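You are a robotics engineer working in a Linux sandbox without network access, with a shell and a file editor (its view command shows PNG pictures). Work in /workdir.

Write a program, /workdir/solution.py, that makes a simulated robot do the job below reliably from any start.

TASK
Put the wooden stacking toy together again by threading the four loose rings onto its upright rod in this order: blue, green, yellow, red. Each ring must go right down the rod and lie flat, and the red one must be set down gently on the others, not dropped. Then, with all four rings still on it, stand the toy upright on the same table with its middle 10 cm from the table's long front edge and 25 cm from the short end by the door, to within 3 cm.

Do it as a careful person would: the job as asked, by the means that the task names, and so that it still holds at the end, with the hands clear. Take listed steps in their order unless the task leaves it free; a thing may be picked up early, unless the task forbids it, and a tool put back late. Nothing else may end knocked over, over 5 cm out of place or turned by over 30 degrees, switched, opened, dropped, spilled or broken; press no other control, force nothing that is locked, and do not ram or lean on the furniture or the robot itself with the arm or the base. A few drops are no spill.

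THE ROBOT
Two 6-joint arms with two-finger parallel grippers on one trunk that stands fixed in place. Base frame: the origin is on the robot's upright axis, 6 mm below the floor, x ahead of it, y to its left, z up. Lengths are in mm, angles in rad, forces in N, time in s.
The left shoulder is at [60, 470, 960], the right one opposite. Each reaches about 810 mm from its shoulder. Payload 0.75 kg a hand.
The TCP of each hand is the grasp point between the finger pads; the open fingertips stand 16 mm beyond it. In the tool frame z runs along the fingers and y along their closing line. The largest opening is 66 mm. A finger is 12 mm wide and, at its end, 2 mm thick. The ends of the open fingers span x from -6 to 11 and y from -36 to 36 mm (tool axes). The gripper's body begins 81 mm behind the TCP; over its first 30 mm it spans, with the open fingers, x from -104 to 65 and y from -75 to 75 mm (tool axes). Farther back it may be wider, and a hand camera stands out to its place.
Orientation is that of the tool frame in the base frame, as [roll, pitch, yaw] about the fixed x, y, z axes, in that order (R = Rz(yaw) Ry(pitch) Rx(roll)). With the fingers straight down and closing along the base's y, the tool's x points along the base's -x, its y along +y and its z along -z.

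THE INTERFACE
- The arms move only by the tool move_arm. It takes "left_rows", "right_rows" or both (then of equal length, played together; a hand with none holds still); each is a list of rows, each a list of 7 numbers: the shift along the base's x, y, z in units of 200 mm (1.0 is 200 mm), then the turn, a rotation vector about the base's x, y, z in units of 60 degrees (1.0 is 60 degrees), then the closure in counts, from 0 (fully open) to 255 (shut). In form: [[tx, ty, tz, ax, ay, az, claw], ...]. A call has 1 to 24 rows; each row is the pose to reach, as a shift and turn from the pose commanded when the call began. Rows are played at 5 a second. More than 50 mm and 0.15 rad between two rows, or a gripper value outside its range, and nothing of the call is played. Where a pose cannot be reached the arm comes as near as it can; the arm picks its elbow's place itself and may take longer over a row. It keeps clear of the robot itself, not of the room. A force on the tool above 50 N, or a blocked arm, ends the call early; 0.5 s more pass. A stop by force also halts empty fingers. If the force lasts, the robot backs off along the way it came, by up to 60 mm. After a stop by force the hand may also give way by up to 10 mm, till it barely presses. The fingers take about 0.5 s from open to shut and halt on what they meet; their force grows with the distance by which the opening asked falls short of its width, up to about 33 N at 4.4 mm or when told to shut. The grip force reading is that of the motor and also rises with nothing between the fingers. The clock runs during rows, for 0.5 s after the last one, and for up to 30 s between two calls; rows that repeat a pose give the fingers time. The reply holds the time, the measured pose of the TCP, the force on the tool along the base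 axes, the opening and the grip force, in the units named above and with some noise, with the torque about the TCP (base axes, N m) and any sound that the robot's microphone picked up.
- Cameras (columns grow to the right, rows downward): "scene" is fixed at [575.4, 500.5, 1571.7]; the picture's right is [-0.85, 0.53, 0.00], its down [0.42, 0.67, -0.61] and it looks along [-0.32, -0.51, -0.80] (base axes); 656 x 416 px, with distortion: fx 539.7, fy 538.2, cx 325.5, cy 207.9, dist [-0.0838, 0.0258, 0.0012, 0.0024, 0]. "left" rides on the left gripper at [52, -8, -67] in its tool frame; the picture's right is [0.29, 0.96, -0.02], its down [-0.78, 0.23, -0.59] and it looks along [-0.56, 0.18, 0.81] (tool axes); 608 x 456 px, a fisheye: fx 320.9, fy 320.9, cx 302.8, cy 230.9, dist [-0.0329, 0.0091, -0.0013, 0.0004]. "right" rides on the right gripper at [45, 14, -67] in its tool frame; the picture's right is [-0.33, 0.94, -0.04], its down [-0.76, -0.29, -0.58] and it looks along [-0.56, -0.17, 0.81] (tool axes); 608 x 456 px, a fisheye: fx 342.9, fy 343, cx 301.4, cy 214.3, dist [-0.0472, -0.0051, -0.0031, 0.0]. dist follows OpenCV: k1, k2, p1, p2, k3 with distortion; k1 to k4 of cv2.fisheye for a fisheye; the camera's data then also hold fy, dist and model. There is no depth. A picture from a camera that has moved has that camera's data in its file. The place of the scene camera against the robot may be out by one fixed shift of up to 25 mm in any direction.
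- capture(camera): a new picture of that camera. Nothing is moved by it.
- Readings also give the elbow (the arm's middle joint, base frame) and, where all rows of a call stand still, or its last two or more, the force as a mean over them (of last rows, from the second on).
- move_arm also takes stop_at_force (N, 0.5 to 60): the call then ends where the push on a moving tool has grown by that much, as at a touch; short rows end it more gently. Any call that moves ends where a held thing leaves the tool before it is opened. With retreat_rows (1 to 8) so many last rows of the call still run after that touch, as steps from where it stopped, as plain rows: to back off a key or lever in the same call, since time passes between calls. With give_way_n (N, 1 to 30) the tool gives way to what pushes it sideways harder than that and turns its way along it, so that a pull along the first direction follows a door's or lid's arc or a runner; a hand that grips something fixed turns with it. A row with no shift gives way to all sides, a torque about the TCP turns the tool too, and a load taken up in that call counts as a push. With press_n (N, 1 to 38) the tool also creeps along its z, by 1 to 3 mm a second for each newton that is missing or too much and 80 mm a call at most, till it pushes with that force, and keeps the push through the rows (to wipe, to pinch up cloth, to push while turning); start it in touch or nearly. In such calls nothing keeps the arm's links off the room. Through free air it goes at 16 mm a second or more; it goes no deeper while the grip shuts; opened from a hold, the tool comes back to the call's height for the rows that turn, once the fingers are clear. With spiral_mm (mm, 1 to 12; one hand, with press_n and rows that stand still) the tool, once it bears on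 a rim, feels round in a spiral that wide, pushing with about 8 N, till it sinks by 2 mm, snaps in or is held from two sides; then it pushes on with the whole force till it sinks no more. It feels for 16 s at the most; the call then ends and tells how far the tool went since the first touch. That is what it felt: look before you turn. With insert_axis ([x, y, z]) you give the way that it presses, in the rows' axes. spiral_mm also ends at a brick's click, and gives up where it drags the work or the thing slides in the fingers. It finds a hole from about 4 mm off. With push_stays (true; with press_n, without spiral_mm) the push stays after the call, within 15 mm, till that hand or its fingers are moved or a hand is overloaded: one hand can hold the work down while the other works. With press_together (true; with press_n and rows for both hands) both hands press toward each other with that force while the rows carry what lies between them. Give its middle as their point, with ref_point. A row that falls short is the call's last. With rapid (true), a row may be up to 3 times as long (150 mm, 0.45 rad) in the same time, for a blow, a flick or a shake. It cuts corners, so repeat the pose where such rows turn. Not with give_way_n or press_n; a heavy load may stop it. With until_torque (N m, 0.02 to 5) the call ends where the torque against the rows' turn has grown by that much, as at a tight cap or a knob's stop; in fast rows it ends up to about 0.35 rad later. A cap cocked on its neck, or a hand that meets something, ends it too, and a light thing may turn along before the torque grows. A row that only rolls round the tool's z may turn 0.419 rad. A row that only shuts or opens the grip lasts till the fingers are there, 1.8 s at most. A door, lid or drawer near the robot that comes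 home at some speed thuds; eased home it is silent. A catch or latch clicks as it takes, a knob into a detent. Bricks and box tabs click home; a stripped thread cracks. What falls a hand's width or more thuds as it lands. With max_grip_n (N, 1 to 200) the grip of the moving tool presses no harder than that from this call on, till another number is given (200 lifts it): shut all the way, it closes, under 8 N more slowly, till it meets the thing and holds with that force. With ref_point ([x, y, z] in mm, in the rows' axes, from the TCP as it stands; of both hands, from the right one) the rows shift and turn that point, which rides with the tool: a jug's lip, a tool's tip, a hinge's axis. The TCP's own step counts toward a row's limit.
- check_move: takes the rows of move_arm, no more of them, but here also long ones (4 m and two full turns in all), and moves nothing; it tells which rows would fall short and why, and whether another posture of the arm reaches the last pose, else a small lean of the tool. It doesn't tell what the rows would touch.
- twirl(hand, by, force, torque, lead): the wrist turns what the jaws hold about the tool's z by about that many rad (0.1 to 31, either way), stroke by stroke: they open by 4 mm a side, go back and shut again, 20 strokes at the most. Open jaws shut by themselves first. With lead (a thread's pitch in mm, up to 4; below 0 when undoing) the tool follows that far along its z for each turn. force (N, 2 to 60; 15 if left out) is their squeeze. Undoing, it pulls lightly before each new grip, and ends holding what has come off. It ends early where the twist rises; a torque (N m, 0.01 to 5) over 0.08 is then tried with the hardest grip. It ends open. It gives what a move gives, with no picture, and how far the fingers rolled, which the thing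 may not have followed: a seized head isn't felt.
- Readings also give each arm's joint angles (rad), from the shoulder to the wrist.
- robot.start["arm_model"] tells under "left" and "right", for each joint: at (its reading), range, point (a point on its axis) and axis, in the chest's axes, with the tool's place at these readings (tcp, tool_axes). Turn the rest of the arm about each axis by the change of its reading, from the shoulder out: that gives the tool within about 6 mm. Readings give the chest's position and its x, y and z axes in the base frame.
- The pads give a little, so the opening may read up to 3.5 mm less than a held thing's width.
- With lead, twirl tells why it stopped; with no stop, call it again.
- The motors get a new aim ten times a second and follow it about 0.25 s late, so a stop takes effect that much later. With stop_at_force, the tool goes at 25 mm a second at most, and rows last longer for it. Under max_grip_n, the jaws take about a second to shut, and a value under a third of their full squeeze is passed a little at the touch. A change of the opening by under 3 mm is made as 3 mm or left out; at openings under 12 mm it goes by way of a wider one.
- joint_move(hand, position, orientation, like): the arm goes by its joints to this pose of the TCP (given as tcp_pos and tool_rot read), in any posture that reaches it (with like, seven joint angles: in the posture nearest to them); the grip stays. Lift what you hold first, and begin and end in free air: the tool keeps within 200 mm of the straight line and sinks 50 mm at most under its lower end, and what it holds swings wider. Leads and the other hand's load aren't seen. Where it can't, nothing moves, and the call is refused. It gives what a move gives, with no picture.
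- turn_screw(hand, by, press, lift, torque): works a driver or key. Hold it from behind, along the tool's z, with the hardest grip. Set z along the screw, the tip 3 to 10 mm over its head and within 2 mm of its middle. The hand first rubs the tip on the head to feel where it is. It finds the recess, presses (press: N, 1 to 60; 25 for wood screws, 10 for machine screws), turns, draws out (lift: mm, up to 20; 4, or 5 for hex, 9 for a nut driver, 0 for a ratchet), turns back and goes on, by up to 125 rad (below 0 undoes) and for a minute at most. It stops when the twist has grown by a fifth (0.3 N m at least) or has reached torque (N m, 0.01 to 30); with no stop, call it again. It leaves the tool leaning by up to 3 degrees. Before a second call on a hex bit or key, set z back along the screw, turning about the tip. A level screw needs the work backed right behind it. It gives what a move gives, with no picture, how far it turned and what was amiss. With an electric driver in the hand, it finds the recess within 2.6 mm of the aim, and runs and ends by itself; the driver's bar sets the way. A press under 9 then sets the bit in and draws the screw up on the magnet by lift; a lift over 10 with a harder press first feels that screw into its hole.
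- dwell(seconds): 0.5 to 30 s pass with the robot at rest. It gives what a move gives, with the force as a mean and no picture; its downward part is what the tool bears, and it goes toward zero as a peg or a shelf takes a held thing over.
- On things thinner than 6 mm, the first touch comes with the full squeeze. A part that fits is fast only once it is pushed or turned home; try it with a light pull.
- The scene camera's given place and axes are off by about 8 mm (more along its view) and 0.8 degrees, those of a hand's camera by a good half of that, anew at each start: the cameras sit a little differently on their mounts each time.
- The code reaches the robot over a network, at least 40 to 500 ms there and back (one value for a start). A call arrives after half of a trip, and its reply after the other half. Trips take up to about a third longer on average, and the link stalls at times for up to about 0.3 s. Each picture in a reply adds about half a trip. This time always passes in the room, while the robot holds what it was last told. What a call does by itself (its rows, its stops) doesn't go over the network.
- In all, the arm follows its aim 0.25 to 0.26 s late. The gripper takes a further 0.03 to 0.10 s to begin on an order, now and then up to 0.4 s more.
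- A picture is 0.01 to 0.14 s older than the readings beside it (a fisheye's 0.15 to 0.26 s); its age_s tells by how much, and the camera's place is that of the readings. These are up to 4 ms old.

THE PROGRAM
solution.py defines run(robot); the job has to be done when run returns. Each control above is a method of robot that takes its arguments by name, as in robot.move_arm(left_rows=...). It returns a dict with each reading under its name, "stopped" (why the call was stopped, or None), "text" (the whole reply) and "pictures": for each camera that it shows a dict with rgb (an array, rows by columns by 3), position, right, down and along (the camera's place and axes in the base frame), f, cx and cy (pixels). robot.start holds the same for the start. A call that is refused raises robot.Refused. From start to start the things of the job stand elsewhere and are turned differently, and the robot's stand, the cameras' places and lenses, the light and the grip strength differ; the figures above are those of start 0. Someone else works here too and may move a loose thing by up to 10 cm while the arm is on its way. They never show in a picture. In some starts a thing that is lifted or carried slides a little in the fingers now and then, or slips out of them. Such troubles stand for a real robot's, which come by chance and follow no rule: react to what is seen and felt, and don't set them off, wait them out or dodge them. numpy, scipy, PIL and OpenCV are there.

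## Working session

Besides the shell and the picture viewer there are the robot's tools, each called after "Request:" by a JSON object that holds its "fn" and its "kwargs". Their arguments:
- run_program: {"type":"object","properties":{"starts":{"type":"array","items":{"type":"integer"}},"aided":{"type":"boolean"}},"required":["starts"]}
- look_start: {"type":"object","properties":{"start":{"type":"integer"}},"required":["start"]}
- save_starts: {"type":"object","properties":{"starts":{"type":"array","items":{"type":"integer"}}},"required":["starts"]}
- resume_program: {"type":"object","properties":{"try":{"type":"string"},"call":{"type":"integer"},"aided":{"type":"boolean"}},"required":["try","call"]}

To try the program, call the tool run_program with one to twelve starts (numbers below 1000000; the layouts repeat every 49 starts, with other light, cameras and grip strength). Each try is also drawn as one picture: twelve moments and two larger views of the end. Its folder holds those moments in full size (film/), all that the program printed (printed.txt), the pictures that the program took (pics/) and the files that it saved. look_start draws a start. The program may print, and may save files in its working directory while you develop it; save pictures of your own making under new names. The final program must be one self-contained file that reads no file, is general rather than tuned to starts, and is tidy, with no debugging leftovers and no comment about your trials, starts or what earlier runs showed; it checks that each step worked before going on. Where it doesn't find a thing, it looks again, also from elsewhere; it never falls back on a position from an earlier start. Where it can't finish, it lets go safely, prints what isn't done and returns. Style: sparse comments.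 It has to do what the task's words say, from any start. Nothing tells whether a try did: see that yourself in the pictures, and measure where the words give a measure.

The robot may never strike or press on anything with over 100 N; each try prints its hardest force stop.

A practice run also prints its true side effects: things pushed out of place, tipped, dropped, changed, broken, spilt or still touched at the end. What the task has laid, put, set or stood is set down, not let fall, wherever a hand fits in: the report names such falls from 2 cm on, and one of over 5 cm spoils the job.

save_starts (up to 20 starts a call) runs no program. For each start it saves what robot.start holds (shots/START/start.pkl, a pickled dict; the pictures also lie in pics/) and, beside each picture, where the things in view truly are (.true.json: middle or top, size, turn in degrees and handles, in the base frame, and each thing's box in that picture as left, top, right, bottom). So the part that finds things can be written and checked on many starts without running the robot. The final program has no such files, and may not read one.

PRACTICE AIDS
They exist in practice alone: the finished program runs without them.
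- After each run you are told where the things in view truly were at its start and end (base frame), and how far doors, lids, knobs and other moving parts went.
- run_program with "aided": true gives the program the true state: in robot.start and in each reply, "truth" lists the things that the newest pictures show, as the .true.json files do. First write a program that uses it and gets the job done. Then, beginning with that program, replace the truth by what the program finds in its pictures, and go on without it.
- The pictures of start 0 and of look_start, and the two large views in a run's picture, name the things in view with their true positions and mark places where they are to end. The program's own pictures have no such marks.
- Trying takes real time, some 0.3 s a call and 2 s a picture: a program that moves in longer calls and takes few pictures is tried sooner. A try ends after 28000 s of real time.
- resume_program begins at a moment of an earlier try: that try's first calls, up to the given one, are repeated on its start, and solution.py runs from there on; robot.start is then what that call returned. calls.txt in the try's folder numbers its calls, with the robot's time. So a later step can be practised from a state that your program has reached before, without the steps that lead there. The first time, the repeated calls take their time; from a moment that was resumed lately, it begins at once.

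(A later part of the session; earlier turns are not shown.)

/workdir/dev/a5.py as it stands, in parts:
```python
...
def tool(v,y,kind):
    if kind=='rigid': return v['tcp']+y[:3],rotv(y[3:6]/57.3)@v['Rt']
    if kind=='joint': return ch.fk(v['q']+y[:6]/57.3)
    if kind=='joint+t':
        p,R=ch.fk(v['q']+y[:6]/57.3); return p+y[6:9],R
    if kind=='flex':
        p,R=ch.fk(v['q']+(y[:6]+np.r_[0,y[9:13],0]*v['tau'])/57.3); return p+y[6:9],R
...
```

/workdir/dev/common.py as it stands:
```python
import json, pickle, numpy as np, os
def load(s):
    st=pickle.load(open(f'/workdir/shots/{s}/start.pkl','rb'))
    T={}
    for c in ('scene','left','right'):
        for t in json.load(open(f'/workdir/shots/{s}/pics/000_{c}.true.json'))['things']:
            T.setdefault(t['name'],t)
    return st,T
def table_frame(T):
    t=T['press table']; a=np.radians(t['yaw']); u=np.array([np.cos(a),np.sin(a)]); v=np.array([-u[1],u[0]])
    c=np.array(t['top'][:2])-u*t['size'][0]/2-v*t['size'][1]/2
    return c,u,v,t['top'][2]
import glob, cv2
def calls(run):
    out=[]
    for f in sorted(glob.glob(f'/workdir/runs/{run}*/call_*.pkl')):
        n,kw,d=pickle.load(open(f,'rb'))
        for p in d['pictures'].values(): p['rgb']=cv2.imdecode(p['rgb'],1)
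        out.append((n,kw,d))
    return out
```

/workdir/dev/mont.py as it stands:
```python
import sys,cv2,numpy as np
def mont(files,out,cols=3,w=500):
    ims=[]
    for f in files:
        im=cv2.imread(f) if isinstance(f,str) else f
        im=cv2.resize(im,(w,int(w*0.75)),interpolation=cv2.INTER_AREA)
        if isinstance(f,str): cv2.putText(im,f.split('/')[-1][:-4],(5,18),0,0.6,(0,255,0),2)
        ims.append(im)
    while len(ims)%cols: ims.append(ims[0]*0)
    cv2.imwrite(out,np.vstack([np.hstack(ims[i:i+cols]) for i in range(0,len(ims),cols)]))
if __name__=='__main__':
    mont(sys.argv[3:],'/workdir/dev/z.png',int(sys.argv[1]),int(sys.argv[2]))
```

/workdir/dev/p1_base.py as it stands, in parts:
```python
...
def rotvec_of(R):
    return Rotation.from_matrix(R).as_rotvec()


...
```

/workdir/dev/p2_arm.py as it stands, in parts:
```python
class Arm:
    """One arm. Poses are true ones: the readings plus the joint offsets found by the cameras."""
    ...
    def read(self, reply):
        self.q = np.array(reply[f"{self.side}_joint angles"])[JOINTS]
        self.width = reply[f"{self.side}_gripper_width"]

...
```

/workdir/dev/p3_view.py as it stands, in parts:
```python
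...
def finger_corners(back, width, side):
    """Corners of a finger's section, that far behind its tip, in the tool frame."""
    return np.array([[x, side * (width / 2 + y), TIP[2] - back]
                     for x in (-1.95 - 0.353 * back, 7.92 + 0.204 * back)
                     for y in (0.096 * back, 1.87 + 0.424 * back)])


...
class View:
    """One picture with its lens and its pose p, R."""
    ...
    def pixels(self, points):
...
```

View /workdir/dev/z.png

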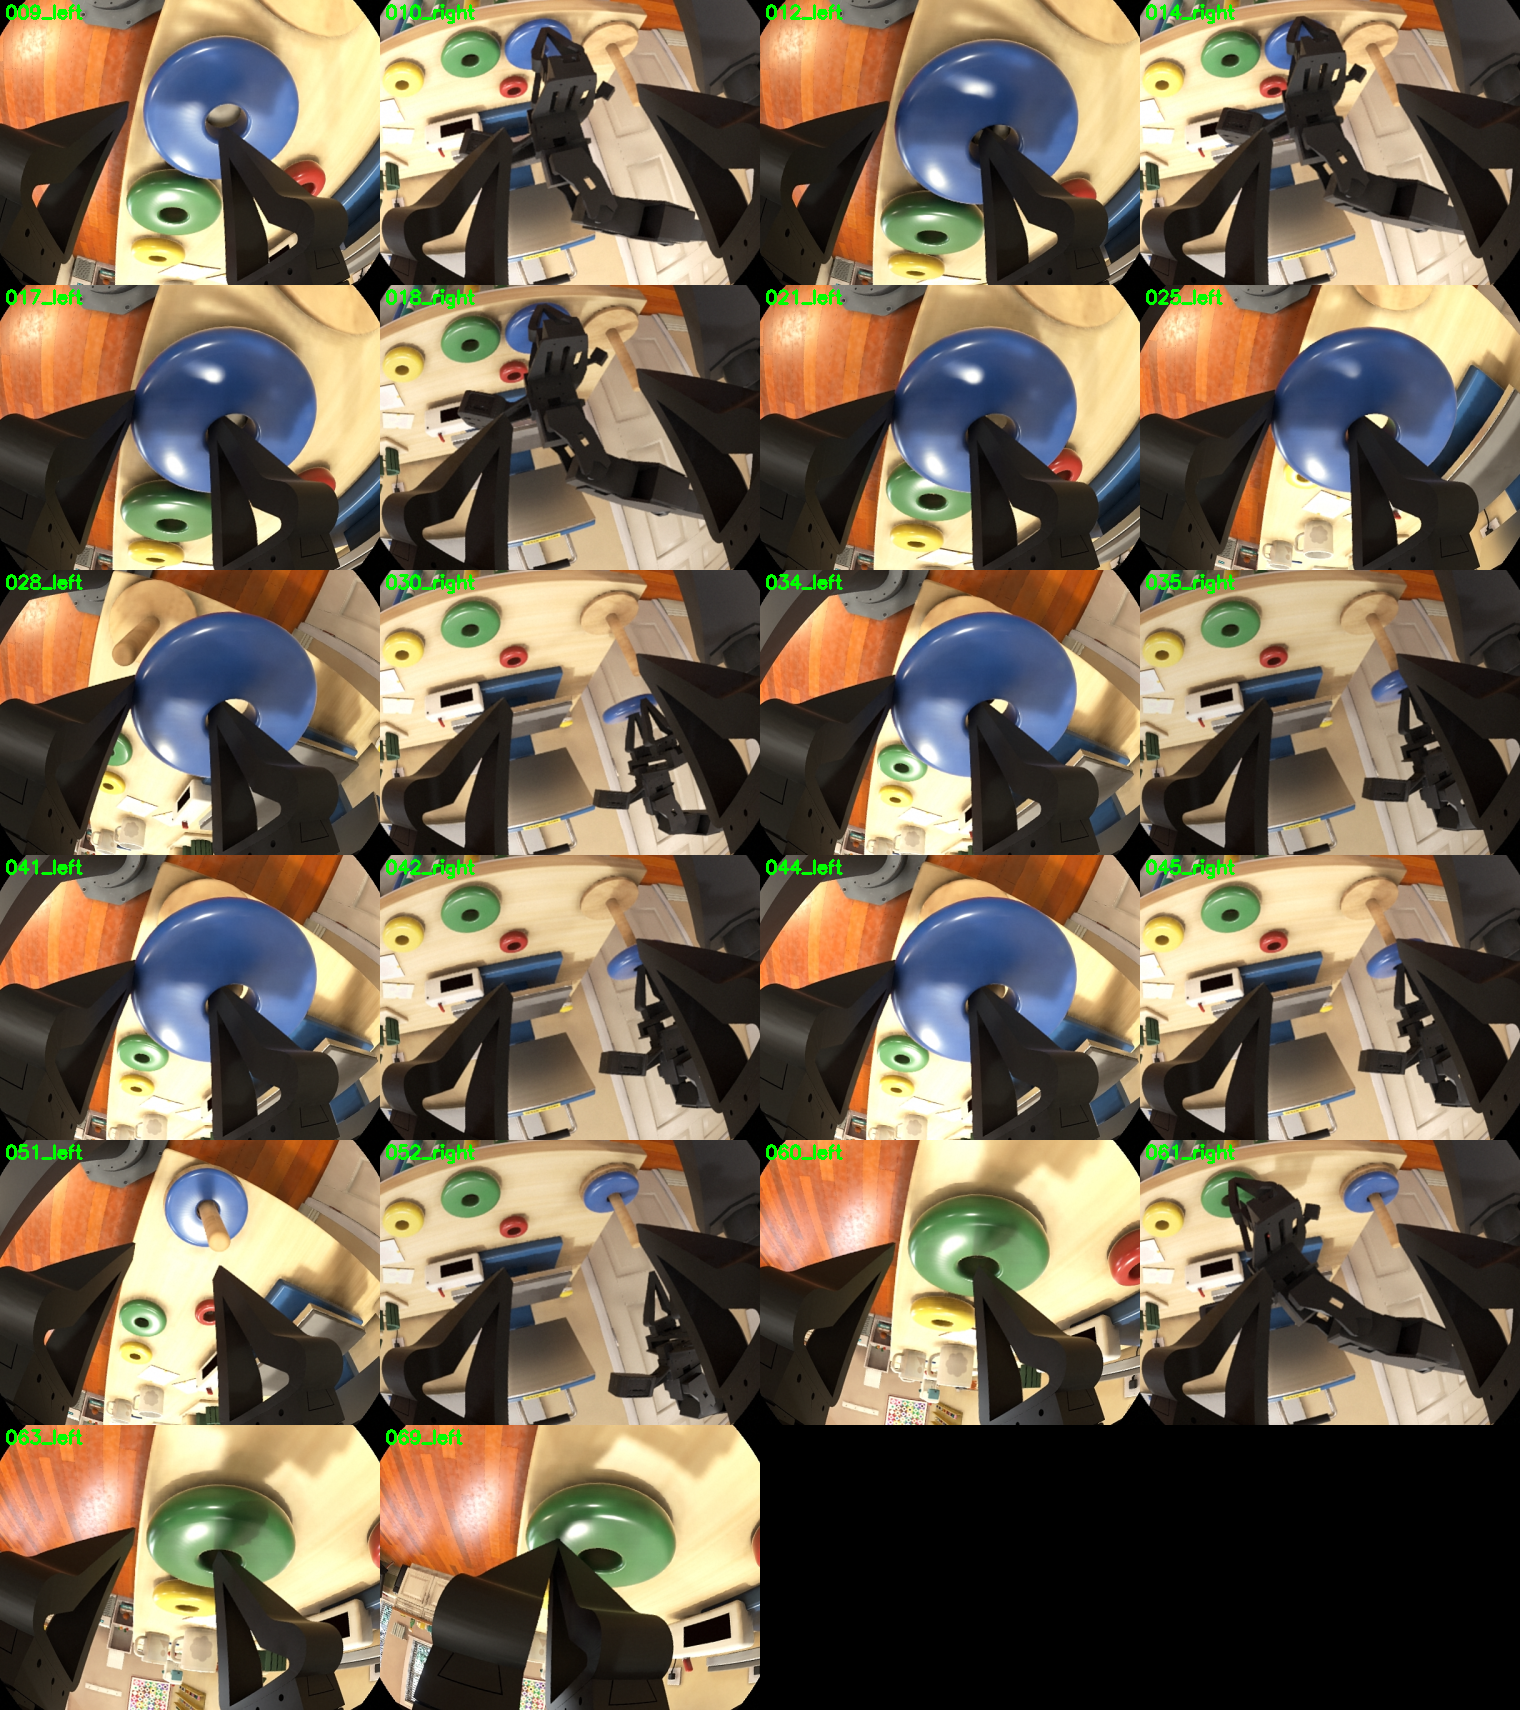

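```bash
cd /workdir/dev && cat > t1.py <<'E'
from common import *
exec(open('p1_base.py').read()+open('p2_arm.py').read()+open('p3_view.py').read())
np.set_printoptions(precision=3,suppress=True,linewidth=200)
C=calls('008_start0')
class Rb: start=C[0][2]
A=Arm(Rb,'left')
print({k:v for k,v in C[0][2]['pictures']['left'].items() if k!='rgb'})
print(C[0][2]['arm_model']['left'])
print(C[9][2].keys(), C[9][2]['text'])
print(C[8][2].keys(), C[8][2]['text'])
for n,kw,d in C[:30]:
    if 'left_tcp_pos' in d:
        A.read(d); p,R=A.pose
        print(n,p-d['left_tcp_pos'],np.degrees(rotvec_of(R@Rotation.from_euler('xyz',d['left_tool_rot']).as_matrix().T)))
for n,kw,d in C:
    x=[l for l in d['text'].split('\n') if not l.startswith(('left_','right_','chest','time'))]
    if x and n!='capture': print(n,d['stopped'],x)
E
python3 t1.py | cut -c1-1500 | head -90
```

```text
{'position': array([ 289.7,  235.6, 1142.5]), 'right': array([-0.291,  0.957,  0.027]), 'down': array([0.783, 0.222, 0.581]), 'along': array([ 0.55 ,  0.19 , -0.814]), 'f': 320.9, 'cx': 302.8, 'cy': 230.9, 'fy': 320.9, 'dist': array([-0.033,  0.009, -0.001,  0.   ]), 'model': 'fisheye', 'age_s': 0.179}
{'at': [0.67911, 0.01169, 0.00017, 1.50971, -0.00035, 1.6345, 0.67719], 'range': [[-3.05433, 3.05433], [-1.81514, 1.22173], [0.0, 0.0], [0.03491, 3.10669], [-3.05433, 3.05433], [-1.8326, 2.19911], [-3.05433, 3.05433]], 'point': [[60.0, 470.0, -48.1], [60.0, 470.0, 0.0], [60.0, 470.0, 0.0], [109.1, 430.4, 299.3], [264.5, 304.9, 309.1], [342.2, 242.2, 314.1], [341.1, 243.2, 209.3]], 'axis': [[0.0, 0.0, -1.0], [0.6281, 0.7781, 0.0], [0.0, 0.0, 0.0], [0.6281, 0.7781, 0.0], [-0.7772, 0.6274, -0.0493], [0.6281, 0.7781, 0.0004], [0.0109, -0.0093, 0.9999]], 'slides': [False, False, False, False, False, False, False],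 'tcp': [340.1, 244.0, 114.4], 'tool_axes': [[-0.9999, 0.0011, 0.0101], [0.0012, 1.0, 0.0093], [-0.0101, 0.0093, -0.9999]]}
dict_keys(['stopped', 'text', 'time', 'left_tcp_pos', 'left_tool_rot', 'left_force', 'left_wrist_torque', 'left_gripper_width', 'left_gripper_force', 'left_joint angles', 'left_elbow', 'right_tcp_pos', 'right_tool_rot', 'right_force', 'right_wrist_torque', 'right_gripper_width', 'right_gripper_force', 'right_joint angles', 'right_elbow', "left joints allow a turn about the tool's z of", 'chest position', 'chest axes', 'truth', 'pictures']) time: 18.3
left_tcp_pos: [364.3, 88.2, 763.2]
left_tool_rot: [-3.105, -0.005, 2.333]
left_force: [3.5, -4.4, 5.0]
left_wrist_torque: [0.27, 0.25, -0.02]
left_gripper_width: 51.9
left_gripper_force: 0.2
left_joint angles: [0.883, 0.744, 0.0, 1.461, 0.045, 0.941, 0.047]
left_elbow: [217.1, 278.9, 1140.0]
right_tcp_pos: [288.6, -20.5, 940.7]
right_tool_rot: [3.133, 0.658, -1.946]
right_force: [8.0, 13.8, -1.3]
right_wrist_torque: [-0.36, 0.14, 0.09]
right_gripper_width: 66.0
right_gripper_force: 0.0
right_joint angles: [1.066, 0.204, 0.0, 1.864, 0.209, 0.429, -0.293]
right_elbow: [118.1, -366.1, 1242.0]
left joints allow a turn about the tool's z of: [2.967, -2.967]
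chest position: [0.0, 0.1, 959.8]
chest axes: [[1.0, 0.0, 0.0], [0.0, 1.0, 0.0], [0.0, 0.0, 1.0]]
dict_keys(['stopped', 'text', 'taken', 'truth', 'pictures']) taken
start [-0.155  0.225 -0.099] [0.028 0.023 0.022]
joint_move [-0.055  0.125 -0.099] [0.028 0.023 0.022]
joint_move [ 0.322 -0.018 -0.419] [-0.014  0.112  0.023]
move_arm [0.252 0.299 0.215] [-0.024 -0.054  0.082]
move_arm [-0.094  0.13  -0.032] [ 0.011 -0.017 -0.096]
move_arm [-0.418 -0.115 -0.475] [ 0.001  0.06  -0.086]
move_arm [ 0.163  0.277 -0.29 ] [ 0.126  0.006 -0.011]
move_arm [-0.197  0.188 -0.134] [ 0.06   0.006 -0.011]
move_arm [-0.032 -0.178 -0.139] [-0.031  0.027 -0.034]
move_arm [-0.003 -0.108  0.367] [-0.01   0.015  0.035]
move_arm [ 0.082 -0.182  0.699] [-0.018 -0.049 -0.008]
move_arm [-0.503 -0.472 -0.136] [ 0.031 -0.031 -0.033]
move_arm [0.623 0.148 0.422] [ 0.006 -0.028  0.022]
move_arm [ 0.032  0.166 -0.078] [-0.012  0.013  0.11 ]
move_arm [-0.17  -0.463 -0.364] [-0.114  0.012 -0.015]
move_arm [-0.242  0.374  0.056] [-0.005  0.048  0.025]
move_arm None ["left joints allow a turn about the tool's z of: [2.967, -2.967]"]
move_arm None ["left joints allow a turn about the tool's z of: [2.967, -2.967]"]
move_arm None ["left joints allow a turn about the tool's z of: [2.967, -2.967]"]
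move_arm None ["left joints allow a turn about the tool's z of: [2.967, -2.967]"]
move_arm None ["left joints allow a turn about the tool's z of: [2.967, -2.967]"]
move_arm None ["left joints allow a turn about the tool's z of: [2.967, -2.967]"]
move_arm None ["left joints allow a turn about the tool's z of: [2.967, -2.967]"]
move_arm None ["left joints allow a turn about the tool's z of: [2.967, -2.967]"]
move_arm None ["left joints allow a turn about the tool's z of: [2.967, -2.967]"]
move_arm None ["left joints allow a turn about the tool's z of: [2.793, -3.142]"]
move_arm None ["left joints allow a turn about the tool's z of: [3.142, -2.967]"]
move_arm None ["left joints allow a turn about the tool's z of: [3.142, -2.967]"]
move_arm None ["left joints allow a turn about the tool's z of: [2.967, -2.967]"]
move_arm None ["left joints allow a turn about the tool's z of: [2.967, -2.967]"]
move_arm None ["left joints allow a turn about the tool's z of: [2.967, -2.967]"]
move_arm None ["left joints allow a turn about the tool's z of: [2.967, -2.967]", 'heard: thud']
move_arm None ["left joints allow a turn about the tool's z of: [2.967, -2.967]"]
move_arm None ["left joints allow a turn about the tool's z of: [2.967, -2.967]"]
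move_arm None ["left joints allow a turn about the tool's z of: [2.967, -2.967]"]
move_arm None ["left joints allow a turn about the tool's z of: [3.142, -2.967]"]
move_arm None ["left joints allow a turn about the tool's z of: [3.142, -2.967]"]
move_arm None ["left joints allow a turn about the tool's z of: [3.142, -2.967]"]
move_arm None ["left joints allow a turn about the tool's z of: [3.142, -2.967]"]
move_arm None ["left joints allow a turn about the tool's z of: [3.142, -2.967]"]
move_arm None ["left joints allow a turn about the tool's z of: [3.142, -2.967]"]
move_arm None ["left joints allow a turn about the tool's z of: [2.967, -2.967]"]
move_arm None ["left joints allow a turn about the tool's z of: [2.793, -3.142]"]
move_arm None ["left joints allow a turn about the tool's z of: [3.142, -2.967]"]
move_arm None ["left joints allow a turn about the tool's z of: [3.142, -2.793]"]
move_arm None ["left joints allow a turn about the tool's z of: [3.142, -2.967]"]
move_arm None ["left joints allow a turn about the tool's z of: [2.967, -3.142]"]
move_arm None ["left joints allow a turn about the tool's z of: [1.396, -4.538]"]
move_arm None ["left joints allow a turn about the tool's z of: [1.571, -4.712]"]
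move_arm None ["left joints allow a turn about the tool's z of: [1.571, -4.712]"]
move_arm None ["left joints allow a turn about the tool's z of: [1.571, -4.712]"]
move_arm None ["left joints allow a turn about the tool's z of: [1.571, -4.538]"]
```

```bash
cd /workdir/dev && cat > t2.py <<'E'
from common import *
from mont import mont
exec(open('p1_base.py').read()+open('p2_arm.py').read()+open('p3_view.py').read())
ims=[]
for run,side in (('007_start0','left'),('007_start8','left'),('007_start9','right')):
    C=calls(run)
    class Rb: start=C[0][2]
    A=Arm(Rb,side); v0=View(side,C[0][2]['pictures'][side])
    print(C[0][2]['pictures'][side]['right'].tolist())
    cp,cR=(v0.p-A.tcp)@A.tool,A.tool.T@v0.R
    for i in (74,78,82):
        v=View(side,C[i][2]['pictures'][side]); v.p,v.R=cp,cR; w=C[i-1][2][side+'_gripper_width']
        im=(255*(v.rgb[...,::-1]/255)**0.6).astype(np.uint8).copy()
        for s in (-1,1):
            for b in (0,20,40,60,70,80):
                cv2.polylines(im,[v.pixels(finger_corners(b,w,s)[[0,1,3,2]]).astype(np.int32)],True,(0,255,0))
        ims.append(im)
mont(ims,'z.png',3,560)
E
python3 t2.py
```

```text
[-0.2906, 0.9565, 0.0267]
[-0.2101, 0.9718, 0.1076]
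[0.2379, 0.9691, 0.0657]
```

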